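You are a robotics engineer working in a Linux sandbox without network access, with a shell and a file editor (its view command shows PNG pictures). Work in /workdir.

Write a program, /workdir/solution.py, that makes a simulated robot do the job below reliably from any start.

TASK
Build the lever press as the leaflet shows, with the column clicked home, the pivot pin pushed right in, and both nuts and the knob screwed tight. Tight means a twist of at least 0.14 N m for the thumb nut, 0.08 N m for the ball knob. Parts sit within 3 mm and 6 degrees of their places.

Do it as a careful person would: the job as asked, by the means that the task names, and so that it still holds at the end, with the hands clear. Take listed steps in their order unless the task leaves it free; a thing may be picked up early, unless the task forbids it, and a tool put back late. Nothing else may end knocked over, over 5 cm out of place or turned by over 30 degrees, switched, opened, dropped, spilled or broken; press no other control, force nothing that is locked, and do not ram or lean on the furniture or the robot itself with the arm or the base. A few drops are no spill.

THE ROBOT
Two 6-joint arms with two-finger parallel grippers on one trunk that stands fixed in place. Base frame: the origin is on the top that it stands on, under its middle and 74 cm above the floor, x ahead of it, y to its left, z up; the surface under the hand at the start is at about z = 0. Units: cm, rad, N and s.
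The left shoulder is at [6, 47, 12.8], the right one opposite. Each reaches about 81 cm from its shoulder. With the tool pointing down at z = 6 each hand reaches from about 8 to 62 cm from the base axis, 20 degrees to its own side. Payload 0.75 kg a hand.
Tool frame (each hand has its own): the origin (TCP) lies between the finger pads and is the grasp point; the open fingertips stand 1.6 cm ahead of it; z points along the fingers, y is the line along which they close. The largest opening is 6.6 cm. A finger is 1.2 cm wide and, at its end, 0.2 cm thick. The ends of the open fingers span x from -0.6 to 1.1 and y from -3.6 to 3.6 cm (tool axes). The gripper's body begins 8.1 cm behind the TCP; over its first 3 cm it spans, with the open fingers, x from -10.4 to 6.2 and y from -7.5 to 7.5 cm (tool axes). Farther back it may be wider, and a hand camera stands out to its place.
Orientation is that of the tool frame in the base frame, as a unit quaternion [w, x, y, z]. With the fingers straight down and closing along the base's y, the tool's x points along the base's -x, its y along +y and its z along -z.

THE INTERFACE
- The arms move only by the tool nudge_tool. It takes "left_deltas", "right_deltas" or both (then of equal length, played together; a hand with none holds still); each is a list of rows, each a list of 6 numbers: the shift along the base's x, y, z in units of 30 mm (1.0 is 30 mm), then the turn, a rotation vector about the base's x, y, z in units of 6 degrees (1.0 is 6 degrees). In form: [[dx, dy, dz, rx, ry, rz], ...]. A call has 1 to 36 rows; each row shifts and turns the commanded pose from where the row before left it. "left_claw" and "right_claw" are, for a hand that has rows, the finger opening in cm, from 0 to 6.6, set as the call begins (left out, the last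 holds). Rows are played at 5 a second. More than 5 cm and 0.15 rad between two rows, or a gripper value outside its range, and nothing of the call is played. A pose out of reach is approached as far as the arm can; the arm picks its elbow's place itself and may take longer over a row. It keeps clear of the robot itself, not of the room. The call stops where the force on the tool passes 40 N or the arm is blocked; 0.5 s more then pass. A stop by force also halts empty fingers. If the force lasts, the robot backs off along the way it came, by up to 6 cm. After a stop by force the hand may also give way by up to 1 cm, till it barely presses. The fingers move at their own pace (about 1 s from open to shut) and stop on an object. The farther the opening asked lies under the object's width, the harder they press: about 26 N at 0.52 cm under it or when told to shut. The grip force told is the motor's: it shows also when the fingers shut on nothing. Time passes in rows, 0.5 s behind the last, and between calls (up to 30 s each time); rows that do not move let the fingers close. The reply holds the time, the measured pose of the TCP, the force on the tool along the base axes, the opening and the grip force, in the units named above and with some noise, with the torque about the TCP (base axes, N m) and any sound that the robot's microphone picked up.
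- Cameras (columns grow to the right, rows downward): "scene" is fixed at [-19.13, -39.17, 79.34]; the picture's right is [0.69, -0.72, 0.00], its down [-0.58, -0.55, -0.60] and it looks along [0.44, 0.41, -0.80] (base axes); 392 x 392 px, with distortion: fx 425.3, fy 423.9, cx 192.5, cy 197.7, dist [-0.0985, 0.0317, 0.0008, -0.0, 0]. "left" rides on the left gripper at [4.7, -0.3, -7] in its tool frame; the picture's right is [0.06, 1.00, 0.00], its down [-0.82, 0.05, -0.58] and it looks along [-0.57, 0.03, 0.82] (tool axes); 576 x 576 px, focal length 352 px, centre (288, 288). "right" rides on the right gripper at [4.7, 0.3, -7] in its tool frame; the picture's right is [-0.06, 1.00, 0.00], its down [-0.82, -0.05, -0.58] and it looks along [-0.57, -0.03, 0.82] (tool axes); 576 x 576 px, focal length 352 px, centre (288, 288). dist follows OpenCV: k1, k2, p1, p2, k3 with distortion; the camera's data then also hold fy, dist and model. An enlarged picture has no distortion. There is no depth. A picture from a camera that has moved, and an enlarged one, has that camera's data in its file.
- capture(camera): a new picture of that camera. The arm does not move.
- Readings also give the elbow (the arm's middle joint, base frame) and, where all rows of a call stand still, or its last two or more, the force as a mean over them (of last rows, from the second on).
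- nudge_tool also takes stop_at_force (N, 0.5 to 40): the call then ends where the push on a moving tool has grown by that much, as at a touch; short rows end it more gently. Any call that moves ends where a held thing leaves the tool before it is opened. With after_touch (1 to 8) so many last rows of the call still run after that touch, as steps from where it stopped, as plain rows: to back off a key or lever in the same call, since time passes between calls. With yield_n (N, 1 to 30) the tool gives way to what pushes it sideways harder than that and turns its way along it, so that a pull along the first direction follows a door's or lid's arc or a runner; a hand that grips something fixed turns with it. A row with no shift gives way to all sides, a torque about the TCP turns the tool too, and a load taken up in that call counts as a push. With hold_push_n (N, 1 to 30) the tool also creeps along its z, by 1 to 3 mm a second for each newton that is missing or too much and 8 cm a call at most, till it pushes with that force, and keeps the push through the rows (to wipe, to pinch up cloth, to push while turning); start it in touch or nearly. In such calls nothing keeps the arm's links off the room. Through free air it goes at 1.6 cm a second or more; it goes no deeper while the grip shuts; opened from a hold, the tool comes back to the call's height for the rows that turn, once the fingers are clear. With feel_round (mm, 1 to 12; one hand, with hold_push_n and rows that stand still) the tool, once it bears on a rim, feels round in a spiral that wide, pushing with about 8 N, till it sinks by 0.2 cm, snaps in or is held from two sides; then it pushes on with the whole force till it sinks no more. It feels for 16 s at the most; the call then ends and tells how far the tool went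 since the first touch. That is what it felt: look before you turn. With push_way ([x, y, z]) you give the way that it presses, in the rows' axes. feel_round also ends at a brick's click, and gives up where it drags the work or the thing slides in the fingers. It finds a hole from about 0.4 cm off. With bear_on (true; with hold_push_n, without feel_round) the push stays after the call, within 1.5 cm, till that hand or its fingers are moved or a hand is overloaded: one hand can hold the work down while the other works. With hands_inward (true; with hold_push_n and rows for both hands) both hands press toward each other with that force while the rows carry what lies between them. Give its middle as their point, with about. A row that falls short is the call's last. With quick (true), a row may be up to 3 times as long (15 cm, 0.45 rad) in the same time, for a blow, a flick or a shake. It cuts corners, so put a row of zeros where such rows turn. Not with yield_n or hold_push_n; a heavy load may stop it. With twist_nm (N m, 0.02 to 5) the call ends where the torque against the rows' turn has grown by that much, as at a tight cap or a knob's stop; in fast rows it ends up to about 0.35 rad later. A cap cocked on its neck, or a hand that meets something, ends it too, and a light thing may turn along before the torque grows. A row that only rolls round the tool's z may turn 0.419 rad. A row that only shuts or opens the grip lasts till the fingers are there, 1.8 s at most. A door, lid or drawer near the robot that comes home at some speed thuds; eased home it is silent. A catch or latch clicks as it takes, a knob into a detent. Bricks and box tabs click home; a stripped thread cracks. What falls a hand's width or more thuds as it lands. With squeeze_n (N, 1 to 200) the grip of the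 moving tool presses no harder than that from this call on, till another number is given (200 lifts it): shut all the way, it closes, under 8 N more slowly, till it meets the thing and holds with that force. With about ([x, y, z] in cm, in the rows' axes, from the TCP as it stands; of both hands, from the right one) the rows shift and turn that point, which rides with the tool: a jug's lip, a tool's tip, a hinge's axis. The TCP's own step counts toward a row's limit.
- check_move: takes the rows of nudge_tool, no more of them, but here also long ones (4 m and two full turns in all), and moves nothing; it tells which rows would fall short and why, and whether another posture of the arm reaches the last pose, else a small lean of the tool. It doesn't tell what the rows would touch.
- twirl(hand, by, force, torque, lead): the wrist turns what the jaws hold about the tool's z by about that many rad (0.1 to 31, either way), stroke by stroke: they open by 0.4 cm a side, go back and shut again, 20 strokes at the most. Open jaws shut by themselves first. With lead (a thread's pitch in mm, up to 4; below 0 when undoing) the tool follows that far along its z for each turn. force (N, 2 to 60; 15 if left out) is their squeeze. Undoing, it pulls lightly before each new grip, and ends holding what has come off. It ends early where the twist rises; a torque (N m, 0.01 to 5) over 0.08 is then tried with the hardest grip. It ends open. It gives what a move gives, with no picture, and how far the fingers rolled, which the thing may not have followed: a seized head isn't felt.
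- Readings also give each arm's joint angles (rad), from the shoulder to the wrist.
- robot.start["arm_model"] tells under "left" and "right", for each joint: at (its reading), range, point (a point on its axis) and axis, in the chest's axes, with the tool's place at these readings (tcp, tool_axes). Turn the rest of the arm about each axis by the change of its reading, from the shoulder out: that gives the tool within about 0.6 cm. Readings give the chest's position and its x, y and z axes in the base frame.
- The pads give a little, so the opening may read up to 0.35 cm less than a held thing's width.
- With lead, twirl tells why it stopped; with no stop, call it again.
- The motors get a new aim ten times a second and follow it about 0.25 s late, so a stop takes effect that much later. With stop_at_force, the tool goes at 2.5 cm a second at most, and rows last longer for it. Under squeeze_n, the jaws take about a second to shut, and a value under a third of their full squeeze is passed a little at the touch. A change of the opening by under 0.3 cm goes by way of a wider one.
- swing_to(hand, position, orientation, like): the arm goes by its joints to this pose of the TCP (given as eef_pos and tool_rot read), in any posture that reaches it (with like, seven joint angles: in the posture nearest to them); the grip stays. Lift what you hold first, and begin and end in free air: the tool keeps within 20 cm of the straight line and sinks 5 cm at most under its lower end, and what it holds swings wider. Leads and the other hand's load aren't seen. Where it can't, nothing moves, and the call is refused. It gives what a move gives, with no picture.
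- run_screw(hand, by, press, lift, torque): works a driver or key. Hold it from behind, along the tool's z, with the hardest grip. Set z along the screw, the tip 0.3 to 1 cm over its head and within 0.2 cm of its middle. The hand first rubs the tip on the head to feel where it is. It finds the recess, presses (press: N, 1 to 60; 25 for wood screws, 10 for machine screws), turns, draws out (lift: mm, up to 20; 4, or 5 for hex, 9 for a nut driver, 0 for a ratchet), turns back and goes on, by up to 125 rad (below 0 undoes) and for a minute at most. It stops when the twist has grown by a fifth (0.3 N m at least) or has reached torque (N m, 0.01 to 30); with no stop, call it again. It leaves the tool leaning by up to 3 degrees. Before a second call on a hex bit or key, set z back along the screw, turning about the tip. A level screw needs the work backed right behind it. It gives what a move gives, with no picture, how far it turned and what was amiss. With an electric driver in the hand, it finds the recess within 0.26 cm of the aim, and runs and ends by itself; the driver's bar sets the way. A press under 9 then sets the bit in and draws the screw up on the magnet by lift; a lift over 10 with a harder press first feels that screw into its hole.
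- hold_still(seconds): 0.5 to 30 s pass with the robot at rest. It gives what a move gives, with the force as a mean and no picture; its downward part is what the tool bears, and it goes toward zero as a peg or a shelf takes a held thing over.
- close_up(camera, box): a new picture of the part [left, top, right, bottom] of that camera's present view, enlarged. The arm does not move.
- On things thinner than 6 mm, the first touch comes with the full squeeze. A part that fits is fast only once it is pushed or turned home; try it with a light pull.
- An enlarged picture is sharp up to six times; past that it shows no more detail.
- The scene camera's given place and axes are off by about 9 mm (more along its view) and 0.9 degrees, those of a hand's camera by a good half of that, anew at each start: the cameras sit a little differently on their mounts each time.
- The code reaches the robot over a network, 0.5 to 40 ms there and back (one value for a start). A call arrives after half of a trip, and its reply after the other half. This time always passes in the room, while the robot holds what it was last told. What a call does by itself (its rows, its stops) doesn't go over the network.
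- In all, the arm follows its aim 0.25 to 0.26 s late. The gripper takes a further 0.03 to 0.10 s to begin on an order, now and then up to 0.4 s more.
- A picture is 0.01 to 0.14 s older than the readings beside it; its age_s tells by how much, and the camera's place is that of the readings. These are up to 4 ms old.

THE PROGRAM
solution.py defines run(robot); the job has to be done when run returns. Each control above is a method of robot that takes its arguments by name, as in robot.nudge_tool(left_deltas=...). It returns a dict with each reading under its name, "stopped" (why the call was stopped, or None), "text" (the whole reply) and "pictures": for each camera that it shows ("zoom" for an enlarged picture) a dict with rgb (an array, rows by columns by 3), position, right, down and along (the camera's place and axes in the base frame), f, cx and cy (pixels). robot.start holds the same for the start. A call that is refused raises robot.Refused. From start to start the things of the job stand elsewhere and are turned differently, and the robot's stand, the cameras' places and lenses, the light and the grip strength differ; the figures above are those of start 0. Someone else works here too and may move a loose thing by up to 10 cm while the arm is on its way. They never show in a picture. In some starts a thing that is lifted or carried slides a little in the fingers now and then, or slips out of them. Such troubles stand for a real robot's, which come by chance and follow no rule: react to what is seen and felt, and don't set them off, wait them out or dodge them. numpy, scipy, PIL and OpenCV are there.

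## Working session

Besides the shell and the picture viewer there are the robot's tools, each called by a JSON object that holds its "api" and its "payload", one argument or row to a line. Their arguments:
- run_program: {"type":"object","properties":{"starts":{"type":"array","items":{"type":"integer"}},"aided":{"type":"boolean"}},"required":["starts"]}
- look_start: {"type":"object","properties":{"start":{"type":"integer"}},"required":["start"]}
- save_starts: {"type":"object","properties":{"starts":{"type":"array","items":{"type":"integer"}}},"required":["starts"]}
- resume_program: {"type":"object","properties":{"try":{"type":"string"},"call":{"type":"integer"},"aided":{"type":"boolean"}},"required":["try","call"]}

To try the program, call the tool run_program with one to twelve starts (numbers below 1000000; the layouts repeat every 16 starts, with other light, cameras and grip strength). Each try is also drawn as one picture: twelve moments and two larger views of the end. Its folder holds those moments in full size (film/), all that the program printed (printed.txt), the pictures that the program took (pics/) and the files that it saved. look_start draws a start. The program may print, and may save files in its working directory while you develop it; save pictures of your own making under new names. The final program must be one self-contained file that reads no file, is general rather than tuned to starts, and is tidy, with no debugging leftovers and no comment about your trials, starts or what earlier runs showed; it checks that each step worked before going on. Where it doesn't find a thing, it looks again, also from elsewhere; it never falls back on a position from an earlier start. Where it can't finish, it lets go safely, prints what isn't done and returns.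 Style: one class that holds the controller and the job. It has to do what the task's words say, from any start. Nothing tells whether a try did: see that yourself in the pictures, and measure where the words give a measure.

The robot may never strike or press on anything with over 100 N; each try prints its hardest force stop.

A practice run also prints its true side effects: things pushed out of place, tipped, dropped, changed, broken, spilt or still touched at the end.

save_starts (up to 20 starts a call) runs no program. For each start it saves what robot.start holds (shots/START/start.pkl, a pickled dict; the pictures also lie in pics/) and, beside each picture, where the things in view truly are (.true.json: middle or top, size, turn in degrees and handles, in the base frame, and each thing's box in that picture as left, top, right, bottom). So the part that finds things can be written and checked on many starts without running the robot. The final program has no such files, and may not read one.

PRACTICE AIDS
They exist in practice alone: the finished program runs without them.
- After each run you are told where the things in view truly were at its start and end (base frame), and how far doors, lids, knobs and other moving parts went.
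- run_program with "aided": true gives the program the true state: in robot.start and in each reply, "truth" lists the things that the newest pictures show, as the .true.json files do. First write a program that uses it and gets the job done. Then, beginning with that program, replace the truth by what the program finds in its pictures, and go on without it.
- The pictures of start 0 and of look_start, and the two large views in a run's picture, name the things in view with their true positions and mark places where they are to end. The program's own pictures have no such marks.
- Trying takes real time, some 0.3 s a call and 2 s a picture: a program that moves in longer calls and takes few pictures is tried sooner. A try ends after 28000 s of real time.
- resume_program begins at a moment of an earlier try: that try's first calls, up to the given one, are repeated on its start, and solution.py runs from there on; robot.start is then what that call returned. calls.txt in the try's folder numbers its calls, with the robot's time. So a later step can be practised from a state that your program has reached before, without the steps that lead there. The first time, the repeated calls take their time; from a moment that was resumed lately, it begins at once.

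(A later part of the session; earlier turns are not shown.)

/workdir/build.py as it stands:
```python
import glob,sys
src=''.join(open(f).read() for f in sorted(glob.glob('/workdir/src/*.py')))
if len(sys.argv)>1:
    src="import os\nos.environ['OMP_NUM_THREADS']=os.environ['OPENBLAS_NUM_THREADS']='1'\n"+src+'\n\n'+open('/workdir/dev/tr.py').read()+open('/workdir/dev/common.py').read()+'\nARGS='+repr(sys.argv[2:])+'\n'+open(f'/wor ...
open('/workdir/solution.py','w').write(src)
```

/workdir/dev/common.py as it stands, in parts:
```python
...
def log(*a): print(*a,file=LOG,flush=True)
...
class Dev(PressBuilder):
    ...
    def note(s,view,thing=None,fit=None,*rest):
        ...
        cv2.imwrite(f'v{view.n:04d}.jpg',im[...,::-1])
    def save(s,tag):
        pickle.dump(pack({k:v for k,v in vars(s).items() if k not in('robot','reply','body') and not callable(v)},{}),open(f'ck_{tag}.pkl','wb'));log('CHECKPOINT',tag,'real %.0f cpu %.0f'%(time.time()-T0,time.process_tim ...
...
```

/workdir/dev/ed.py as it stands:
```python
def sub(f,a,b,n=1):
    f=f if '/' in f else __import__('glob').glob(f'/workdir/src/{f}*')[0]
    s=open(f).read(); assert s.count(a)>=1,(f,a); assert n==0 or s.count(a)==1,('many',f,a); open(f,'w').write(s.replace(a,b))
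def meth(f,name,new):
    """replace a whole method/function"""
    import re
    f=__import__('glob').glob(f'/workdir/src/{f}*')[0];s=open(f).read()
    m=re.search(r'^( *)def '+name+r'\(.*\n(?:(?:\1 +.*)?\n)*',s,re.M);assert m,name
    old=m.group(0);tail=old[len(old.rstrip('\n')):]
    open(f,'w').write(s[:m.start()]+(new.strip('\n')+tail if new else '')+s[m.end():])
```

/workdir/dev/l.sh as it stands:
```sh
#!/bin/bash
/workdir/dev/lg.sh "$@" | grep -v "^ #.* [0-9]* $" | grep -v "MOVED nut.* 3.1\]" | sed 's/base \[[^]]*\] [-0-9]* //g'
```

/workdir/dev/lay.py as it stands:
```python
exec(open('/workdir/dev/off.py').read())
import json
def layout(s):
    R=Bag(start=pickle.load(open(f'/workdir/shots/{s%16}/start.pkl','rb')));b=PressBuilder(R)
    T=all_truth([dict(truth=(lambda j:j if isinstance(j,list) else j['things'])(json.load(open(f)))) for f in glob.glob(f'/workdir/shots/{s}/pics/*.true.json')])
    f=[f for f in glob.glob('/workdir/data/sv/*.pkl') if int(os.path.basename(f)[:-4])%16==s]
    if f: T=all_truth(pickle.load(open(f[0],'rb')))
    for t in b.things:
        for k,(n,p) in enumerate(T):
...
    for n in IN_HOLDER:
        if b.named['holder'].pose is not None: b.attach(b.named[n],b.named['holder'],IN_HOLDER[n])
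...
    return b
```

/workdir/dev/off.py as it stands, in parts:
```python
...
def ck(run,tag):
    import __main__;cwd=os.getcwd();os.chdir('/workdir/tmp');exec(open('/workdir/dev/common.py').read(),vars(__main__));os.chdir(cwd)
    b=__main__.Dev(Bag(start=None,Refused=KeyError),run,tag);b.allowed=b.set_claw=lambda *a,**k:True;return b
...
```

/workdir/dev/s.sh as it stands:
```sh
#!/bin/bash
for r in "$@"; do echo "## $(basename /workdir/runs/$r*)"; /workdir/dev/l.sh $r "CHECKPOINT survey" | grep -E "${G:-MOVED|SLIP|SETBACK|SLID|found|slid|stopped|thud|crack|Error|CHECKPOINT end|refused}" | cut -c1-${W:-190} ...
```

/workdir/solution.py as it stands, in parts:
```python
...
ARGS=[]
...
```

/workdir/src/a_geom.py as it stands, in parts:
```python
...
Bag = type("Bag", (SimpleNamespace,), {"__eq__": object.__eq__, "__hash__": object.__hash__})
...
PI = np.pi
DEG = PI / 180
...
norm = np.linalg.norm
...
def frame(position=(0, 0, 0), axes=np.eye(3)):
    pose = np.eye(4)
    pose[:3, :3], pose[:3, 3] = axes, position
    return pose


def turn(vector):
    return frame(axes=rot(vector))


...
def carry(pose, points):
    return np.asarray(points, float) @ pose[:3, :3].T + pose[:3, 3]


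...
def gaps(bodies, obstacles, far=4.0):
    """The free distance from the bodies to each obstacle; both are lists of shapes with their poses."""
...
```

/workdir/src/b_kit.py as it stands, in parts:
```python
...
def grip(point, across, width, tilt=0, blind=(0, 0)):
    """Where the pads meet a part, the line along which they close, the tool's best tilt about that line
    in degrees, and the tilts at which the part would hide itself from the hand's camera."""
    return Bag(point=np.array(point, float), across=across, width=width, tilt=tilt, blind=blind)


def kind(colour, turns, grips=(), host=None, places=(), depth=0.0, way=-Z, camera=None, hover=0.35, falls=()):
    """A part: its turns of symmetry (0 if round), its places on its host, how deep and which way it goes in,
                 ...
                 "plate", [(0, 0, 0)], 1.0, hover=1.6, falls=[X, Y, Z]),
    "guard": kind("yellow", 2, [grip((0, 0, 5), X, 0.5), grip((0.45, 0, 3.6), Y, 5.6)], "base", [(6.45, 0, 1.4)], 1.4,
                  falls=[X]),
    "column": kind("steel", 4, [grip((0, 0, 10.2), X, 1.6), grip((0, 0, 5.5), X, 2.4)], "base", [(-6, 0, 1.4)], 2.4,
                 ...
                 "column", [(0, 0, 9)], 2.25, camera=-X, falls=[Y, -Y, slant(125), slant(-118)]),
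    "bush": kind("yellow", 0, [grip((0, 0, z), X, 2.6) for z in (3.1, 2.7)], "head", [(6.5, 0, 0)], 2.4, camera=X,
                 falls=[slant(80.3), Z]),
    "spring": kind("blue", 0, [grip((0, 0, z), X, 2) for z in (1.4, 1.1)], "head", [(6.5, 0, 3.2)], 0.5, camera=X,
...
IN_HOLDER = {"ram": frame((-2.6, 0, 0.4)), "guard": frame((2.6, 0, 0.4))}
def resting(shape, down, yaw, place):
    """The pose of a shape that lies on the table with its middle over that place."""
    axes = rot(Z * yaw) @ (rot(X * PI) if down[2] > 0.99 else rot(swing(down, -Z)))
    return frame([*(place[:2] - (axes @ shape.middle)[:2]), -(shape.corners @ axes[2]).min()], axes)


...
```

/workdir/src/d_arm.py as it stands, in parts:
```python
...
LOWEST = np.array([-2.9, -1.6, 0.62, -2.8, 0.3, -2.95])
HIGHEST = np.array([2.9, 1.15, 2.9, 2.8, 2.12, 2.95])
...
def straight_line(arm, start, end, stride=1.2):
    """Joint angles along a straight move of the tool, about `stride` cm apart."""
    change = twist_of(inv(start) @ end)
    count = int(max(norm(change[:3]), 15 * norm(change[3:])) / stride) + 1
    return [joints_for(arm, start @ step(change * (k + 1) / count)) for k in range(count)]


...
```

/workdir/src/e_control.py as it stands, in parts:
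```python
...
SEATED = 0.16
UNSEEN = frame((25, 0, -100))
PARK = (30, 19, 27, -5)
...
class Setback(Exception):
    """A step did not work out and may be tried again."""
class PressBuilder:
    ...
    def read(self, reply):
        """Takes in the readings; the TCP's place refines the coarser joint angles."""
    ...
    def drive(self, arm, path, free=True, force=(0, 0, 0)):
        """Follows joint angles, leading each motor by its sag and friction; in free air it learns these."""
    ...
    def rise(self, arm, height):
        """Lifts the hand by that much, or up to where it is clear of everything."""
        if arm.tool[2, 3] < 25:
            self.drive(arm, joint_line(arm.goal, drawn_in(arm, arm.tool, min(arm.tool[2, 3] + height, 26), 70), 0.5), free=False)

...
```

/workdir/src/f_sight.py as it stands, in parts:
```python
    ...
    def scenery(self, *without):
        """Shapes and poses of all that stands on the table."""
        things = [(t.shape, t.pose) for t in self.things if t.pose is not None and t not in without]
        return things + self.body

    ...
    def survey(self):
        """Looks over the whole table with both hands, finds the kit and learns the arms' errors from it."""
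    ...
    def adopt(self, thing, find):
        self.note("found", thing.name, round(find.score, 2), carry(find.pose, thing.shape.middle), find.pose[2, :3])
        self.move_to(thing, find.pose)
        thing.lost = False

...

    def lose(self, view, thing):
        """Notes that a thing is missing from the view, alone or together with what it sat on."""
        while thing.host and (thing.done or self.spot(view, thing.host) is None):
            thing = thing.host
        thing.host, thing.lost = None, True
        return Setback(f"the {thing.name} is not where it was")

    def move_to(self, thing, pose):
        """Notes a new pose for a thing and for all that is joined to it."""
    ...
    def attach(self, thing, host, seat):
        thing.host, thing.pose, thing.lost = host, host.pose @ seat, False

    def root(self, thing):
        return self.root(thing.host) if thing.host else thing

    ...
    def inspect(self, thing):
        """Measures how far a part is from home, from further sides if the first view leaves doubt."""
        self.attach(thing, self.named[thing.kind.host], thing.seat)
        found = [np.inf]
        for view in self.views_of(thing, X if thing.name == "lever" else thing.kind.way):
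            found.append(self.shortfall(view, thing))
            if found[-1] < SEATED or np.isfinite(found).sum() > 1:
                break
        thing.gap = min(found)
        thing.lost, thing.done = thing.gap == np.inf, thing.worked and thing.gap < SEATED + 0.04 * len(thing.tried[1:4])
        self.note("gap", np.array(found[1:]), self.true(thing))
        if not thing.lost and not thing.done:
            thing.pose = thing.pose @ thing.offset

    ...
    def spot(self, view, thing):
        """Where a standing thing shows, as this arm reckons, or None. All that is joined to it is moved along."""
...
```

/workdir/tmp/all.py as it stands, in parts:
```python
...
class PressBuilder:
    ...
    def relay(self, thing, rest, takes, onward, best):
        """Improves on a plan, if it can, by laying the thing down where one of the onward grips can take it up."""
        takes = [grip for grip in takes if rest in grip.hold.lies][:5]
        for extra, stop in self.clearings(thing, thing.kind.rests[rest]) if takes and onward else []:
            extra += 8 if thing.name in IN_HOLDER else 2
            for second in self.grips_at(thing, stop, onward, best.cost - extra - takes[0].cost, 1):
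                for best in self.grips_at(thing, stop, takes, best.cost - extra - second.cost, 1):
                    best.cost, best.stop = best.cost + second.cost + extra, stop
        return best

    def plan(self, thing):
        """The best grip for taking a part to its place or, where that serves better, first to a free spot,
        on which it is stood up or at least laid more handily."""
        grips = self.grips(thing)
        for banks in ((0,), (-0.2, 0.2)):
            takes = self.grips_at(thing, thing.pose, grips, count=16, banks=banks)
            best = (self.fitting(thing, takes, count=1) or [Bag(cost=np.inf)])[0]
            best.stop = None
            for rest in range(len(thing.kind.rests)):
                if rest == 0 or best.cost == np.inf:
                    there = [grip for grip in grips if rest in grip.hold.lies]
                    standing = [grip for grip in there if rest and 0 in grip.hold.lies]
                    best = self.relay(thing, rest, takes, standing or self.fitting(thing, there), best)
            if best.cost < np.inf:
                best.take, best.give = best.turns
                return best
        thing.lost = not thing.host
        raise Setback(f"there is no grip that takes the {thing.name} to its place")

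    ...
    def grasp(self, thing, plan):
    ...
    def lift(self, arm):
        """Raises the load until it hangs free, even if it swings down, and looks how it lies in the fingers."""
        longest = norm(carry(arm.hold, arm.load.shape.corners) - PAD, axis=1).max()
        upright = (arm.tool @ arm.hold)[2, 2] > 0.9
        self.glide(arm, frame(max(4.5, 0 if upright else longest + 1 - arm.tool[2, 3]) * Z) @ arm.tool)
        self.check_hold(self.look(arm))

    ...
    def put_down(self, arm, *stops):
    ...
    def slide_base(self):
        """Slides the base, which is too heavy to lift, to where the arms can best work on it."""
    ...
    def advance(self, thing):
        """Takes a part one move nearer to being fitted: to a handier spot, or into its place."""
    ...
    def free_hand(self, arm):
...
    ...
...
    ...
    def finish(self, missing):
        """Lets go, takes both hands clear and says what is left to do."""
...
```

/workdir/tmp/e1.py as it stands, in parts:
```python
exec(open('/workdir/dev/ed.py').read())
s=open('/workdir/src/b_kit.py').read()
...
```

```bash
sub('h_','self.grips(base, False)','self.grips(base)')
meth('h_','advance','''
    def advance(self, thing):
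        """Takes a part one move nearer to being fitted: to a handier spot, or into its place."""
        host, depth = self.named[thing.kind.host], thing.kind.depth
        started = thing.host is host and (self.fast(thing) or thing.gap < depth - 0.3 and thing.name != "lever")
        plan = self.plan(thing)
        arm, way = plan.arm, host.pose[:3, :3] @ thing.kind.way
        self.note("=====", thing.name, arm.name, round(plan.cost, 1), (plan.hold.rank, plan.hold.tilt), plan.stop is not None and plan.stop[:3, 2:].T.ravel(), started)
        thing.tried.append((plan.hold.rank, plan.hold.tilt))
        self.grasp(thing, plan)
        if started:
            home, arm.exit = frame(thing.gap * way) @ arm.tool @ arm.hold, -way * (depth + 0.5)
        else:
            self.lift(arm)
            if plan.stop is not None:
                self.put_down(arm, plan.stop)
                thing.tried.pop()
                return
            plan.give = AHEAD if thing.name == "lever" else plan.give
            home, thing.turned = self.enter(thing, plan), 0.0
        tool = home @ inv(arm.hold)
        if thing.name in TWISTS:
            self.screw(arm, thing, tool)
        elif thing.name == "lever":
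            self.hook(arm, thing, home)
        elif thing.name == "pin":
            self.push(arm, thing, tool)
        elif self.seat(arm, thing, tool) > max(depth - 1.0, 0.35):
            raise Setback(f"the {thing.name} sticks on its way in")
        elif thing.name == "column":
            self.click(arm, tool)
        self.let_go(arm)
        thing.worked = self.clicked or thing.name != "column"
        self.inspect(thing)
        if not thing.done:
            raise Setback(f"the {thing.name} is not home")
        self.save(thing.name)

    def fast(self, thing):
        """Whether a part may be held by its thread or its catch, so that it must not be pulled."""
        return thing.turned > 3 or thing.name == "column" and self.clicked
''')
meth('h_','free_hand','''
    def free_hand(self, arm):
        """After a setback: leaves a part that is fast where it is, puts any other load down, and rises clear."""
        thing, arm.goal, arm.bias = arm.load, arm.joints, np.clip(arm.bias, -0.008, 0.008)
        self.aim_at(arm, arm.joints)
        if thing:
            self.set_claw(arm, 0)
            if arm.opening < 0.15 or arm.exit.any() and self.fast(thing) or thing.name == "base":
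                thing.lost = True
                self.let_go(arm)
            else:
                self.glide(arm, frame(arm.exit) @ arm.tool, 0.4, free=False)
                arm.exit = 0 * Z
                self.put_down(arm)
        else:
            self.set_claw(arm, arm.opening + 1.0 * (arm.claw == 0), 2)
            self.glide(arm, arm.tool @ frame(-3 * Z * (arm.tool[2, 3] < 24)), 0.6, free=False)
            self.rise(arm, 6)
''')
meth('h_','recover','''
    def recover(self, thing):
        """Frees the hands. After trouble at the press it finds the base afresh and checks the last part that was fitted."""
        base, before = self.named["base"], self.parts[self.parts.index(thing) - 1]
        at_press = thing.near and (thing.lost or not thing.host)
        for arm in self.arms:
            self.free_hand(arm)
        if at_press:
            base.lost = True
            self.seek(base)
            if before.done and not thing.near:
                self.inspect(before)

    def locate(self, thing):
        """Finds a missing thing: at its place on the press if it had come near that, or else wherever it lies."""
        if thing.near:
            self.inspect(thing)
        if thing.lost:
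            thing.host, home = None, thing.pose
            self.seek(thing)
            miss = (inv(home) @ thing.pose)[:3, 3]
            thing.near = thing.near and norm(miss) < 0.6 and thing.pose[2, 2] > 0.99
            if thing.near:
                thing.host, thing.gap = self.named[thing.kind.host], abs(miss @ thing.kind.way)
            else:
                thing.turned = 0.0
''')
meth('h_','build','''
    def build(self):
        base, attempts, troubled = self.named["base"], [], None
        while (thing := next((part for part in self.parts if not part.done), None)) and attempts.count(thing) < 12:
            try:
                if troubled:
                    self.recover(troubled)
                    troubled = None
                for missing in (base, self.root(thing), thing):
                    if missing.lost:
                        self.locate(missing)
                if not base.done:
                    base.done = True
                    self.slide_base()
                if all(part.done for part in self.parts[:self.parts.index(thing)]) and not thing.done:
                    self.advance(thing)
                if thing.done and thing.name == "knob":
                    self.inspect(self.named["pin"])
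            except (Setback, self.robot.Refused) as why:
                print(f"Setback: {why}.")
                self.note("SETBACK", why)
                troubled = thing
            attempts.append(thing)
        self.finish([part.name for part in self.parts if not part.done])
''')
E
python3 tmp/e1.py && sed -i 's/b.allowed=lambda \*a,\*\*k:True/b.allowed=b.set_claw=lambda *a,**k:True/g' dev/lay.py dev/pl.py dev/off.py && sed -i 's/if n==t.name: t.pose=p;T.pop(k);break/if n==t.name: t.pose=p;t.lost=False;T.pop(k);break/' dev/lay.py && sed -i "s/if t.pose is None: out/if t.lost: out/; s|%.1f/%.1f'|%.1f/%d,%d'|; s/p.hold.cost/p.hold.rank,p.hold.tilt/" dev/pl.py && (python3 dev/pl.py 0 1 2 3 4 5 6 7 > tmp/o1 2>&1 & python3 dev/pl.py 8 9 10 11 12 13 14 15 > tmp/o2 2>&1; wait; cat tmp/o1 tmp/o2)
```

```text
0 [24.8  2.8] 65 plate:l5.7/0,16 nut:l2.2/0,0 nut:l2.8/0,0 nest:l1.9/0,0 guard:r4.8/1,-8 column:l0.6/0,0 head:l>4.0/0,0 bush:l7.4/0,-30 spring:r>4.8/0,8 ram:r>9.4/0,-8 lever:r4.1/0,-8 pin:r3.0/0,16 knob:r>3.5/0,0 15
1 [33.9 -7.1] 176 plate:l5.0/0,16 nut:l>4.8/0,0 nut:l>4.7/0,0 nest:r3.1/0,-8 guard:r3.1/1,0 column:l>2.7/0,0 head:l>3.9/0,0 bush:r4.8/0,0 spring:r3.4/0,-16 ram:r1.7/0,-8 lever:r2.3/0,0 pin:r3.1/0,16 knob:r>3.9/0,30 8
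2 [ 38.7 -14.4] 178 plate:r2.4/0,0 nut:l>4.7/0,0 nut:l>4.7/0,0 nest:r2.5/0,0 guard:r2.2/0,0 column:l>3.3/0,-16 head:l>3.4/0,0 bush:r4.8/0,0 spring:r1.5/0,0 ram:r1.1/0,-8 lever:r2.3/0,0 pin:r2.6/0,16 knob:r0.7/0,0 7
3 [26.6  3. ] 35 plate:l2.4/0,0 nut:l2.1/0,0 nut:l2.4/0,0 nest:l1.9/0,0 guard:r4.9/1,8 column:l0.4/0,0 head:l1.0/0,0 bush:r6.2/0,8 spring:r4.1/0,8 ram:r>10.2/0,-8 lever:r4.7/0,-16 pin:r4.1/0,0 knob:r>3.9/0,8 10
4 [19.5  4.4] 36 plate:l5.1/0,8 nut:l2.1/0,0 nut:l>7.1/0,8 nest:l6.1/0,-8 guard:r4.3/1,-8 column:l0.3/0,0 head:l>3.6/0,0 bush:l5.3/0,0 spring:r3.9/0,8 ram:r>9.4/0,-8 lever:r4.9/0,-16 pin:r3.9/0,0 knob:r>3.0/0,0 11
5 [30.  0.] 142 plate:l2.6/0,0 nut:l2.2/0,0 nut:l2.5/0,0 nest:l2.4/0,0 guard:r2.6/0,0 column:l2.6/0,16 head:l3.1/0,16 bush:r5.9/0,0 spring:r4.0/0,-16 ram:r>10.4/0,-8 lever:r>6.6/0,0 pin:r>13.8/0,8 knob:r>3.1/0,8 9
6 [20.5 -0.4] -158 plate:l3.6/0,0 nut:l2.1/0,0 nut:l5.1/0,0 nest:l2.1/0,0 guard:r2.3/0,0 column:l0.3/0,0 head:l1.0/0,0 bush:l5.0/0,0 spring:r1.5/0,0 ram:r1.6/0,-8 lever:r2.4/0,0 pin:r2.9/0,16 knob:r0.6/0,0 9
7 [24.2 -1.9] 52 plate:l2.5/0,0 nut:l2.3/0,0 nut:l2.3/0,0 nest:l2.1/0,0 guard:r3.3/1,0 column:l1.9/0,8 head:l3.0/0,16 bush:r6.3/0,8 spring:r2.5/0,0 ram:r5.5/0,-8 lever:r2.4/0,0 pin:r2.6/0,16 knob:r>3.8/0,0 9
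8 [24.8 -3.5] -140 plate:l>9.9/0,-40 nut:l2.3/0,0 nut:l>8.2/0,30 nest:l2.1/0,0 guard:r2.3/0,0 column:l0.5/0,0 head:l>4.3/0,0 bush:r4.8/0,0 spring:r1.7/0,0 ram:r1.1/0,-8 lever:r3.6/0,0 pin:r2.9/0,16 knob:r0.4/0,0 10
9 [20.3 -5.6] 30 plate:l2.7/0,0 nut:l>6.5/0,-8 nut:l4.9/0,0 nest:l3.0/0,0 guard:r2.3/0,0 column:l>2.4/0,0 head:l>3.3/0,0 bush:r5.6/0,-8 spring:r1.7/0,0 ram:r1.9/0,-8 lever:r2.1/0,0 pin:r2.6/0,16 knob:r>4.9/0,16 9
10 [16.  10.4] -112 plate:l2.5/0,0 nut:l2.2/0,0 nut:l3.9/0,0 nest:l1.9/0,0 guard:r2.4/0,0 column:l0.2/0,0 head:l0.5/0,0 bush:l5.0/0,0 spring:l2.8/0,-8 ram:r>9.5/0,-8 lever:r>4.7/0,0 pin:r>5.4/0,16 knob:r>3.4/0,8 7
11 [ 22.9 -13.6] 76 plate:l>5.0/0,0 nut:l>4.8/0,0 nut:l>4.7/0,0 nest:l>4.2/0,0 guard:r2.3/0,0 column:l>2.3/0,0 head:l>2.9/0,0 bush:r6.2/0,-8 spring:r2.5/0,-8 ram:r1.7/0,-8 lever:r2.6/0,0 pin:r4.2/0,0 knob:r2.7/0,0 8
12 [30.7  0.9] -57 plate:l2.7/0,0 nut:l2.2/0,0 nut:l2.2/0,0 nest:l5.6/0,8 guard:r2.3/0,0 column:l0.1/0,0 head:l1.0/0,0 bush:r5.4/0,-16 spring:r2.5/0,-8 ram:r14.2/0,50 lever:r5.0/0,16 pin:r>5.6/0,16 knob:-- 9
13 [25.4  3.1] 92 plate:l2.5/0,0 nut:l2.0/0,0 nut:l2.8/0,0 nest:l2.0/0,0 guard:r4.9/1,-16 column:l>4.5/0,40 head:l2.0/0,8 bush:r6.2/0,8 spring:r4.1/0,8 ram:r>9.3/0,-8 lever:r4.2/0,-16 pin:r2.7/0,16 knob? 8
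14 [15.7 -0.8] -110 plate:l2.6/0,0 nut:l2.1/0,0 nut:l2.4/0,0 nest:l2.0/0,0 guard:r2.3/0,0 column:l0.1/0,0 head:l>5.0/0,30 bush:r4.8/0,0 spring:r1.5/0,0 ram:r1.1/0,-8 lever:r>5.4/0,0 pin:r>7.3/1,30 knob:r0.5/0,0 9
15 [37.1 -3.3] -96 plate:l>7.0/0,0 nut:l>4.8/0,0 nut:l>5.0/0,0 nest:r2.1/0,0 guard:r2.3/0,0 column:l1.3/0,-8 head:l>6.1/0,0 bush:r5.6/0,-16 spring:r2.2/0,-8 ram:r2.9/0,-16 lever:r>6.9/0,0 pin:r>9.8/0,16 knob:r0.9/0,0 7
```

```bash
cd /workdir && cat > tmp/e2.py <<'E'
exec(open('/workdir/dev/ed.py').read())
sub('b_','''[grip((0, 0, 5), X, 0.5), grip((0.45, 0, 3.6), Y, 5.6)], "base", [(6.45, 0, 1.4)], 1.4,
                  falls=[X]),''','''[grip((0, 0, 5), X, 0.5), grip((0, 0, 4.8), Y, 5.6), grip((0.45, 0, 3.4), Y, 5.6)],
                  "base", [(6.45, 0, 1.4)], 1.4, falls=[X]),''')
sub('e_','frame((25, 0, -100))','frame((25, 0, 1000))')
meth('f_','lose','''
    def lose(self, view, thing):
        """Notes that a thing is missing from the view, alone or together with what it sat on."""
        while thing.host and self.spot(view, thing.host) is None:
            thing = thing.host
        thing.lost, thing.done = True, thing.done and not thing.host
        return Setback(f"the {thing.name} is not where it was")
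''')
sub('f_','''        thing.gap = min(found)
''','''        covered = any(self.root(later) is self.root(thing) for later in self.parts[self.parts.index(thing) + 1:-1])
        thing.gap = 0.0 if covered else min(found)
''')
meth('h_','recover','''
    def recover(self, thing):
        """Frees the hands. After trouble at the press it finds the base afresh and checks the last part that was fitted."""
        base, before, was_near = self.named["base"], self.parts[self.parts.index(thing) - 1], thing.near
        for arm in self.arms:
            self.free_hand(arm)
        base.lost |= any(part.lost and part.near for part in self.parts)
        for missing in (base, self.root(thing), thing):
            self.locate(missing)
        if was_near and before.done and not thing.near:
            self.inspect(before)
''')
sub('h_','''        if thing.near:
            self.inspect(thing)''','''        if thing.lost and thing.near:
            self.inspect(thing)''')
meth('h_','build','''
    def build(self):
        base, attempts, troubled = self.named["base"], [], False
        while (thing := next((part for part in self.parts if not part.done), None)) and attempts.count(thing) < 20:
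            attempts.append(thing)
            try:
                if troubled or base.lost or self.root(thing).lost or thing.lost:
                    self.recover(thing)
                    troubled = False
                elif not base.done:
                    base.done = True
                    self.slide_base()
                else:
                    self.advance(thing)
                    if thing.done and thing.name == "knob":
                        self.inspect(self.named["pin"])
            except (Setback, self.robot.Refused) as why:
                print(f"Setback: {why}.")
                self.note("SETBACK", why)
                troubled = True
        self.finish([part.name for part in self.parts if not part.done])
''')
sub('/workdir/dev/common.py','''    def save(s,tag):''','''    def adopt(s,t,f):
        super().adopt(t,f);c=carry(t.pose,t.shape.middle)
        for k in sorted(s.robot.truth.get(t.name,[]),key=lambda k:norm(k['centre']-c))[:1]: log('   found truly',k['centre'],'yaw',k['yaw'],'tilt',k['tilt'],'believed tilt %.0f'%(np.arccos(np.clip(t.pose[2,2],-1,1))/DEG))
    def drop(s,arm,rng):
        h=rng.uniform(0,12);a=rng.uniform(0,2*PI);s.rise(arm,h);t=arm.load
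        p=[np.clip(j,LOWEST,HIGHEST) for j in straight_line(arm,arm.tool,frame([3*np.cos(a),3*np.sin(a),2])@arm.tool@turn(rng.normal(0,.15,3)),1.0)]
        arm.claw=6.6;s.drive(arm,p+p[-1:]*6,free=False);log('   DROP',t.name,arm.tool[:3,3]);raise Setback('test drop')
    def save(s,tag):''')
E
python3 tmp/e2.py && cat > dev/drop.py <<'E'
class D2(Dev):
    def fitting(s,thing,among,bound=np.inf,count=6):
        return [Bag(arm=g.arm,hold=g.hold,cost=g.cost,turns=[*g.turns,frame()]) for g in among if g.hold.rank==0 and abs(g.hold.tilt)<=(30 if count==1 and thing.pose[2,2]>.99 else 8)][:count]
def run(robot):
    if not ARGS: b=D2(robot);b.survey();b.save('survey')
    else: b=D2(robot,*ARGS[0].split(':'))
    rng=np.random.default_rng(int(abs(b.arms[0].errors[0])*1e7))
    for t in b.parts:
        if getattr(t,'tested',0): continue
        bad=False;nowhere=0
        for k in range(7):
            try:
                if bad:
                    for a in b.arms: b.free_hand(a)
                bad=False;b.locate(b.root(t));b.locate(t)
                if getattr(t,'dropped',0) and (t.pose[2,2]>.99 or t.name=='lever'): break
                if getattr(t,'dropped',0): b.save(t.name+str(k))
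                p=b.plan(t);b.note('=====',t.name,p.arm.name,round(p.cost,1),(p.hold.rank,p.hold.tilt),p.stop is not None and p.stop[:3,2:].T.ravel())
                t.tried.append((p.hold.rank,p.hold.tilt));b.grasp(t,p);b.lift(p.arm)
                if not getattr(t,'dropped',0): t.dropped=1;b.drop(p.arm,rng)
                b.put_down(p.arm,*[p.stop][:p.stop is not None])
            except (Setback,robot.Refused) as why:
                b.note('SETBACK',why);bad=True
                if 'nowhere' in str(why): break
            except Exception: log(traceback.format_exc());print('CRASH');bad=True;break
        try:
            for a in b.arms: b.free_hand(a)
        except Exception: log(traceback.format_exc())
        t.tested=1;c=t.pose[:3,3] if t.pose is not None else 0
        log('   RESULT',t.name,k,[(u['centre'],u['tilt']) for u in sorted(b.robot.truth.get(t.name,[]),key=lambda u:norm(u['centre']-c))[:1]]);b.save(t.name)
    b.save('end')
E
cat > tmp/t1.py <<'E'
exec(open('/workdir/dev/lay.py').read())
rng=np.random.default_rng(int(sys.argv[1]))
for s in map(int,sys.argv[1:]):
    b=layout(s)
    for t in b.parts:
        p0=t.pose;out=[];t0=time.time();t.host=None
        for down in t.kind.rests[1:]:
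            c=carry(p0,t.shape.middle)
            for _ in range(50):
                t.pose=resting(t.shape,down,rng.uniform(0,7),c+rng.normal(0,3,3))
                if gaps([(t.shape,t.pose)],b.scenery(t)).min()>.3: break
            o=''
            for k in range(4):
                try: p=b.plan(t)
                except Setback: o+='--';t.lost=False;break
                o+='%s%d,%d(%.0f)'%(p.arm.name[0],p.hold.rank,p.hold.tilt,p.cost)
                if p.stop is None: break
                t.pose=p.stop;o+='>'
            out.append(o)
        print(s,t.name,' | '.join(out),round(time.time()-t0),flush=True)
        b.attach(t,b.named[t.kind.host],t.seat)
E
(python3 tmp/t1.py 2 > tmp/o1 2>&1 & python3 tmp/t1.py 6 > tmp/o2 2>&1; wait; cat tmp/o1 tmp/o2)
```

```text
2 plate  0
2 nut l0,70(8)>l0,40(9)>r0,0(2) | l1,-140(16)>r0,40(9)>r0,0(2) 6
2 nut l0,60(9)>l0,40(9)>r0,0(2) | l1,-140(16)>r0,40(9)>r0,0(2) 6
2 nest l1,40(8)>r0,0(2) | l0,40(7)>r0,0(2) | r2,130(13)>l0,40(7)>r0,0(2) 2
2 guard -- 0
2 column l1,-80(12)>r0,0(0) 0
2 head l1,-50(7)>r0,0(1) | l1,40(7)>r0,0(1) | l0,-90(13)>r0,0(1) | l0,-80(11)>r0,0(1) 2
2 bush r0,-40(9) | -- 5
2 spring r0,-60(14) 1
2 ram r0,80(25) 1
2 lever r1,90(16)>l1,90(13) | r1,90(13) 1
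2 pin r0,40(10)>r0,16(3) 1
2 knob  0
6 plate  0
6 nut l0,-50(14)>l0,0(2) | l1,-140(18)>l0,-80(10)>l0,40(9)>l0,0(2) 13
6 nut l0,-110(14)>l0,40(10)>l0,0(2) | l1,-140(18)>l0,-80(10)>l0,40(10)>l0,0(2) 18
6 nest l1,80(13)>l1,40(10)>l0,0(3) | l0,60(9)>l0,40(10)>l0,8(4) | l3,-140(20)>l1,-50(10)>l0,0(3) 11
6 guard r2,-110(20)>l2,-60(14)>l0,0(0) 3
6 column l0,40(7)>l0,0(0) 0
6 head l1,-60(8)>l0,0(1) | l1,50(8)>l0,0(1) | l2,90(14)>l0,-90(13)>l0,0(1) | l2,90(14)>l0,-80(12)>l0,0(1) 3
6 bush l0,40(9)>r0,0(5) | -- 11
6 spring r0,60(17) 1
6 ram r1,-80(19)>r0,-8(2) 3
6 lever r1,-100(19)>l1,80(14) | r1,90(13) 1
6 pin r0,40(11)>r0,16(3) 2
6 knob  0
```

```bash
cd /workdir && cat > tmp/e3.py <<'E'
exec(open('/workdir/dev/ed.py').read())
sub('b_','''[grip((0, 0, 5), X, 0.5), grip((0, 0, 4.8), Y, 5.6), grip((0.45, 0, 3.4), Y, 5.6)],
                  "base",''','''[grip((0, 0, 5), X, 0.5), grip((0, 0, 4.8), Y, 5.6), grip((0.45, 0, 3.4), Y, 5.6),
                                grip((0.45, 0, 3), Z, 6)], "base",''')
sub('b_','''[grip((0, 0, z), X, 2.6) for z in (3.1, 2.7)], "head", [(6.5, 0, 0)], 2.4, camera=X,
                 falls''','''[grip((0, 0, 3.1), X, 2.6), grip((0, 0, 2.7), X, 2.6), grip((0, 0, 1), X, 1.8)],
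                 "head", [(6.5, 0, 0)], 2.4, camera=X, falls''')
sub('g_','if rest == 0 or best.cost == np.inf:','if rest == 0 or best.cost > 12 and thing.pose[2, 2] < 0.9:')
sub('g_','extra += 8 if thing.name in IN_HOLDER else 2','extra += (8 if thing.name in IN_HOLDER else 2) + 3 * (rest > 0)')
E
python3 tmp/e3.py && python3 build.py drop
```

```text
(no output)
```

{"api": "run_program", "payload": {
  "starts": [2,6,7,11],
  "aided": true
}}

```text
start 2: the program ran to its end; ended at 2896 s after 2089 calls; force stops 1, the hardest at 44 N; side effects: none; picture: runs/052_start2/film.png
truly, at the start (base frame, cm): press base middle [38.7, -14.4, 1.9], turned 178.0 degrees; die plate middle [17.9, -9.4, 0.5], turned 158.0 degrees; brass nest middle [25.3, 5.5, 1.2], turned 171.0 degrees; press head middle [42.1, 32.4, 4.4], turned -171.0 degrees; guide bush middle [28.5, -48.1, 1.9], turned 152.0 degrees; steel ram middle [41.1, -31.1, 5.2], turned -74.0 degrees; finger guard middle [42.6, -36.1, 3.4], turned -74.0 degrees; red lever middle [31.9, -30.7, 1.6], turned -93.0 degrees; pivot pin middle [26.6, -37.9, 0.9], turned -123.0 degrees; thumb nut middle [20.4, 11.3, 0.7], turned -71.0 degrees; thumb nut middle [26.4, 27.2, 0.7], turned -71.0 degrees; square column middle [46.4, 9.4, 5.6], turned -123.0 degrees; ball knob middle [18.3, -37.4, 1.4], turned 103.0 degrees; wooden holder middle [41.9, -33.6, 1.5], turned -74.0 degrees; leaflet middle [60.7, -14.8, 13.3], turned -89.0 degrees
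truly, at the end (base frame, cm): press base middle [38.7, -14.4, 1.9], turned 178.0 degrees; die plate middle [17.6, -9.6, 0.5], turned 159.0 degrees; brass nest middle [24.8, 5.8, 1.2], turned 170.0 degrees; press head middle [41.7, 32.5, 4.4], turned -170.0 degrees; guide bush middle [21.3, -45.4, 1.9], turned 150.0 degrees; return spring middle [19.9, 0.0, 1.1], turned -66.0 degrees; steel ram middle [41.7, -30.2, 5.2], turned -70.0 degrees; finger guard middle [42.9, -35.5, 3.4], turned -78.0 degrees; red lever middle [29.1, -30.5, 0.6], turned -91.0 degrees; pivot pin middle [26.2, -36.0, 0.9], turned 127.0 degrees; thumb nut middle [20.1, 11.1, 0.7], turned -53.0 degrees; thumb nut middle [10.2, 0.2, 0.7], turned 121.0 degrees; square column middle [46.1, 9.3, 5.6], turned -123.0 degrees; ball knob middle [18.1, -37.1, 1.4], turned 104.0 degrees; wooden holder middle [42.3, -32.9, 1.5], turned -78.0 degrees; blue carton middle [22.0, -85.0, 1.7], turned 7.0 degrees

start 6: the program ran to its end; ended at 1637 s after 1546 calls; force stops 4, the hardest at 40 N; side effects: none; picture: runs/052_start6/film.png
truly, at the start (base frame, cm): press base middle [20.5, -0.4, 1.9], turned -158.0 degrees; die plate middle [-10.9, 36.6, 0.5], turned -156.0 degrees; brass nest middle [2.9, 28.4, 1.2], turned 47.0 degrees; press head middle [20.1, 24.3, 4.4], turned -96.0 degrees; guide bush middle [16.6, 11.7, 1.9], turned 119.0 degrees; return spring middle [40.9, -31.6, 1.1], turned 106.0 degrees; steel ram middle [30.5, -14.8, 5.2], turned -104.0 degrees; finger guard middle [29.3, -19.9, 3.4], turned -104.0 degrees; red lever middle [8.3, -17.8, 1.6], turned 180.0 degrees; pivot pin middle [11.6, -26.8, 0.9], turned -89.0 degrees; thumb nut middle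 [11.2, 21.1, 0.7], turned -106.0 degrees; thumb nut middle [25.0, 37.3, 0.7], turned 78.0 degrees; square column middle [26.6, 30.1, 5.6], turned -61.0 degrees; ball knob middle [-0.1, -30.7, 1.4], turned -52.0 degrees; wooden holder middle [29.9, -17.4, 1.5], turned -104.0 degrees; leaflet middle [46.4, 4.8, 13.3], turned -89.0 degrees
truly, at the end (base frame, cm): press base middle [20.5, -0.4, 1.9], turned -158.0 degrees; die plate middle [-10.6, 35.0, 0.5], turned -160.0 degrees; brass nest middle [2.8, 28.6, 1.2], turned 48.0 degrees; press head middle [20.3, 24.6, 4.4], turned -89.0 degrees; guide bush middle [16.6, 11.9, 1.9], turned 116.0 degrees; finger guard middle [8.0, -8.7, 3.0], turned 119.0 degrees; red lever middle [8.4, -17.8, 1.6], turned 179.0 degrees; pivot pin middle [5.1, -35.1, 0.9], turned 149.0 degrees; thumb nut middle [6.5, 25.4, 0.7], turned -120.0 degrees; thumb nut middle [11.3, 5.6, 0.7], turned 85.0 degrees; square column middle [8.5, 11.7, 5.6], turned 59.0 degrees; ball knob middle [-15.2, -37.7, 1.4], turned 29.0 degrees; leaflet middle [46.4, 4.8, 13.3], turned -89.0 degrees

start 7: the program ran to its end; ended at 1130 s after 881 calls; force stops 0; side effects: none; picture: runs/052_start7/film.png
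truly, at the start (base frame, cm): press base middle [24.2, -1.9, 1.9], turned 52.0 degrees; die plate middle [39.5, 14.0, 0.5], turned -87.0 degrees; brass nest middle [40.4, 41.8, 1.2], turned 10.0 degrees; press head middle [15.2, 19.1, 4.4], turned -93.0 degrees; guide bush middle [51.7, -27.4, 1.9], turned 160.0 degrees; return spring middle [37.4, -4.2, 1.1], turned 124.0 degrees; steel ram middle [42.6, -15.5, 5.2], turned -74.0 degrees; finger guard middle [44.1, -20.5, 3.4], turned -74.0 degrees; red lever middle [31.9, -22.7, 1.6], turned -88.0 degrees; pivot pin middle [21.4, -28.6, 0.9], turned -114.0 degrees; thumb nut middle [24.5, 26.5, 0.7], turned 48.0 degrees; thumb nut middle [13.2, 31.8, 0.7], turned -160.0 degrees; square column middle [43.3, 27.5, 5.6], turned -95.0 degrees; ball knob middle [41.7, -44.3, 1.4], turned 52.0 degrees; wooden holder middle [43.3, -18.0, 1.5], turned -74.0 degrees; leaflet middle [60.2, 1.5, 13.3], turned -88.0 degrees
truly, at the end (base frame, cm): press base middle [24.2, -1.9, 1.9], turned 52.0 degrees; die plate middle [39.4, 13.9, 0.5], turned -87.0 degrees; brass nest middle [40.4, 41.8, 1.2], turned 11.0 degrees; press head middle [15.0, 19.2, 4.4], turned -93.0 degrees; guide bush middle [52.0, -27.6, 1.9], turned 157.0 degrees; return spring middle [37.0, -4.2, 1.1], turned 128.0 degrees; steel ram middle [10.9, 0.2, 4.8], turned 171.0 degrees; finger guard middle [7.4, -8.7, 3.0], turned 120.0 degrees; red lever middle [32.4, -21.9, 1.6], turned -88.0 degrees; pivot pin middle [19.3, -17.2, 0.9], turned 147.0 degrees; thumb nut middle [24.3, 26.7, 0.7], turned 44.0 degrees; thumb nut middle [13.2, 31.9, 0.7], turned -166.0 degrees; ball knob middle [31.4, -44.7, 1.4], turned 68.0 degrees; wooden holder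 middle [43.3, -17.9, 1.5], turned -74.0 degrees; blue carton middle [22.0, -75.0, 1.7], turned 7.0 degrees

start 11: the program ran to its end; ended at 1181 s after 959 calls; force stops 0; side effects: none; picture: runs/052_start11/film.png
truly, at the start (base frame, cm): press base middle [22.9, -13.6, 1.9], turned 76.0 degrees; die plate middle [16.2, 17.5, 0.5], turned 138.0 degrees; brass nest middle [25.4, 32.5, 1.2], turned 22.0 degrees; press head middle [38.8, 15.9, 4.4], turned 129.0 degrees; guide bush middle [28.4, 3.9, 1.9], turned 91.0 degrees; return spring middle [37.0, -3.0, 1.1], turned 129.0 degrees; steel ram middle [41.6, -24.8, 5.2], turned -101.0 degrees; finger guard middle [40.6, -29.9, 3.4], turned -101.0 degrees; red lever middle [33.2, -21.0, 1.6], turned -90.0 degrees; pivot pin middle [17.3, -28.2, 0.9], turned -85.0 degrees; thumb nut middle [18.6, 31.3, 0.7], turned 117.0 degrees; thumb nut middle [34.0, 44.3, 0.7], turned -52.0 degrees; square column middle [40.4, 24.3, 5.6], turned -75.0 degrees; ball knob middle [19.3, -40.4, 1.4], turned -141.0 degrees; leaflet middle [57.2, 9.4, 13.3], turned -91.0 degrees; wooden holder middle [41.1, -27.3, 1.5], turned -101.0 degrees
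truly, at the end (base frame, cm): press base middle [22.9, -13.6, 1.9], turned 76.0 degrees; die plate middle [14.9, 18.6, 0.5], turned 144.0 degrees; brass nest middle [24.9, 32.6, 1.2], turned 21.0 degrees; press head middle [38.3, 15.8, 4.4], turned 129.0 degrees; guide bush middle [28.2, 3.9, 1.9], turned 100.0 degrees; return spring middle [36.5, -2.5, 1.1], turned 144.0 degrees; steel ram middle [19.9, 3.2, 4.8], turned -158.0 degrees; finger guard middle [14.3, -0.1, 3.0], turned -120.0 degrees; red lever middle [35.3, -35.5, 0.6], turned 93.0 degrees; pivot pin middle [17.8, -28.1, 0.9], turned -80.0 degrees; thumb nut middle [18.2, 31.2, 0.7], turned 125.0 degrees; thumb nut middle [34.2, 44.4, 0.7], turned -58.0 degrees; ball knob middle [19.2, -40.3, 1.4], turned -145.0 degrees; wooden holder middle [41.0, -27.4, 1.5], turned -102.0 degrees; blue carton middle [22.0, -75.0, 1.7], turned 7.0 degrees
truly, parts that move: brown box left lid wing turns from 90 (shut) to 0 (open) degrees: 0 at the start, 0 to 0 on the way, 0 at the end
```

```bash
cd /workdir && G="RESULT|Error" W=120 dev/s.sh 052_start2 052_start6 052_start7 052_start11
```

```text
## 052_start2
 RESULT plate 1 [([17.6, -9.6, 0.5], 0)]
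 RESULT nut 3 [([10.2, 0.2, 0.7], 0)]
 RESULT nut 1 [([20.1, 11.1, 0.7], 0)]
 RESULT nest 1 [([24.8, 5.8, 1.2], 0)]
 RESULT guard 1 [([42.4, -36.1, 3.4], 0)]
 RESULT column 1 [([46.1, 9.3, 5.6], 0)]
 RESULT head 1 [([41.7, 32.5, 4.4], 0)]
 RESULT bush 2 [([21.3, -45.4, 1.9], 0)]
 RESULT spring 2 [([19.9, 0.0, 1.1], 0)]
 RESULT ram 6 [([41.7, -30.2, 5.2], 3)]
 RESULT lever 1 [([29.1, -30.5, 0.6], 90)]
 RESULT pin 1 [([26.2, -36.0, 0.9], 90)]
 RESULT knob 1 [([18.1, -37.1, 1.4], 0)]
## 052_start6
 RESULT plate 1 [([-10.6, 35.0, 0.5], 0)]
 RESULT nut 1 [([6.5, 25.4, 0.7], 0)]
 RESULT nut 4 [([11.3, 5.6, 0.7], 0)]
 RESULT nest 1 [([2.8, 28.6, 1.2], 0)]
 RESULT guard 2 [([8.0, -8.7, 3.0], 0)]
 RESULT column 2 [([8.5, 11.7, 5.6], 0)]
 RESULT head 1 [([20.3, 24.6, 4.4], 0)]
 RESULT bush 1 [([16.6, 11.9, 1.9], 0)]
 RESULT spring 1 [([38.2, -27.9, 1.1], 180)]
 RESULT ram 2 [([8.1, -3.6, 4.8], 0)]
 RESULT lever 1 [([8.4, -17.8, 1.6], 0)]
 RESULT pin 1 [([5.1, -35.1, 0.9], 90)]
 RESULT knob 3 [([-15.2, -37.7, 1.4], 0)]
## 052_start7
 RESULT plate 1 [([39.4, 13.9, 0.5], 0)]
 RESULT nut 1 [([13.2, 31.9, 0.7], 0)]
 RESULT nut 1 [([24.3, 26.7, 0.7], 0)]
 RESULT nest 1 [([40.4, 41.8, 1.2], 0)]
 RESULT guard 3 [([7.4, -8.7, 3.0], 0)]
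 RESULT column 1 [([43.2, 27.4, 5.6], 0)]
 RESULT head 1 [([15.0, 19.2, 4.4], 0)]
 RESULT bush 1 [([52.0, -27.6, 1.9], 0)]
 RESULT spring 1 [([37.0, -4.2, 1.1], 0)]
 RESULT ram 2 [([10.9, 0.2, 4.8], 0)]
 RESULT lever 1 [([32.4, -21.9, 1.6], 0)]
 RESULT pin 1 [([19.3, -17.2, 0.9], 90)]
 RESULT knob 1 [([31.4, -44.7, 1.4], 109)]
## 052_start11
 RESULT plate 1 [([14.9, 18.6, 0.5], 0)]
 RESULT nut 1 [([34.2, 44.4, 0.7], 0)]
 RESULT nut 1 [([18.2, 31.2, 0.7], 0)]
 RESULT nest 1 [([24.9, 32.6, 1.2], 0)]
 RESULT guard 3 [([14.3, -0.1, 3.0], 0)]
 RESULT column 1 [([40.0, 24.0, 5.6], 0)]
 RESULT head 1 [([38.3, 15.8, 4.4], 0)]
 RESULT bush 1 [([28.2, 3.9, 1.9], 0)]
 RESULT spring 1 [([36.5, -2.5, 1.1], 0)]
 RESULT ram 3 [([19.9, 3.2, 4.8], 0)]
 RESULT lever 1 [([35.3, -35.5, 0.6], 90)]
 RESULT pin 1 [([17.8, -28.1, 0.9], 90)]
 RESULT knob 1 [([19.2, -40.3, 1.4], 0)]
```

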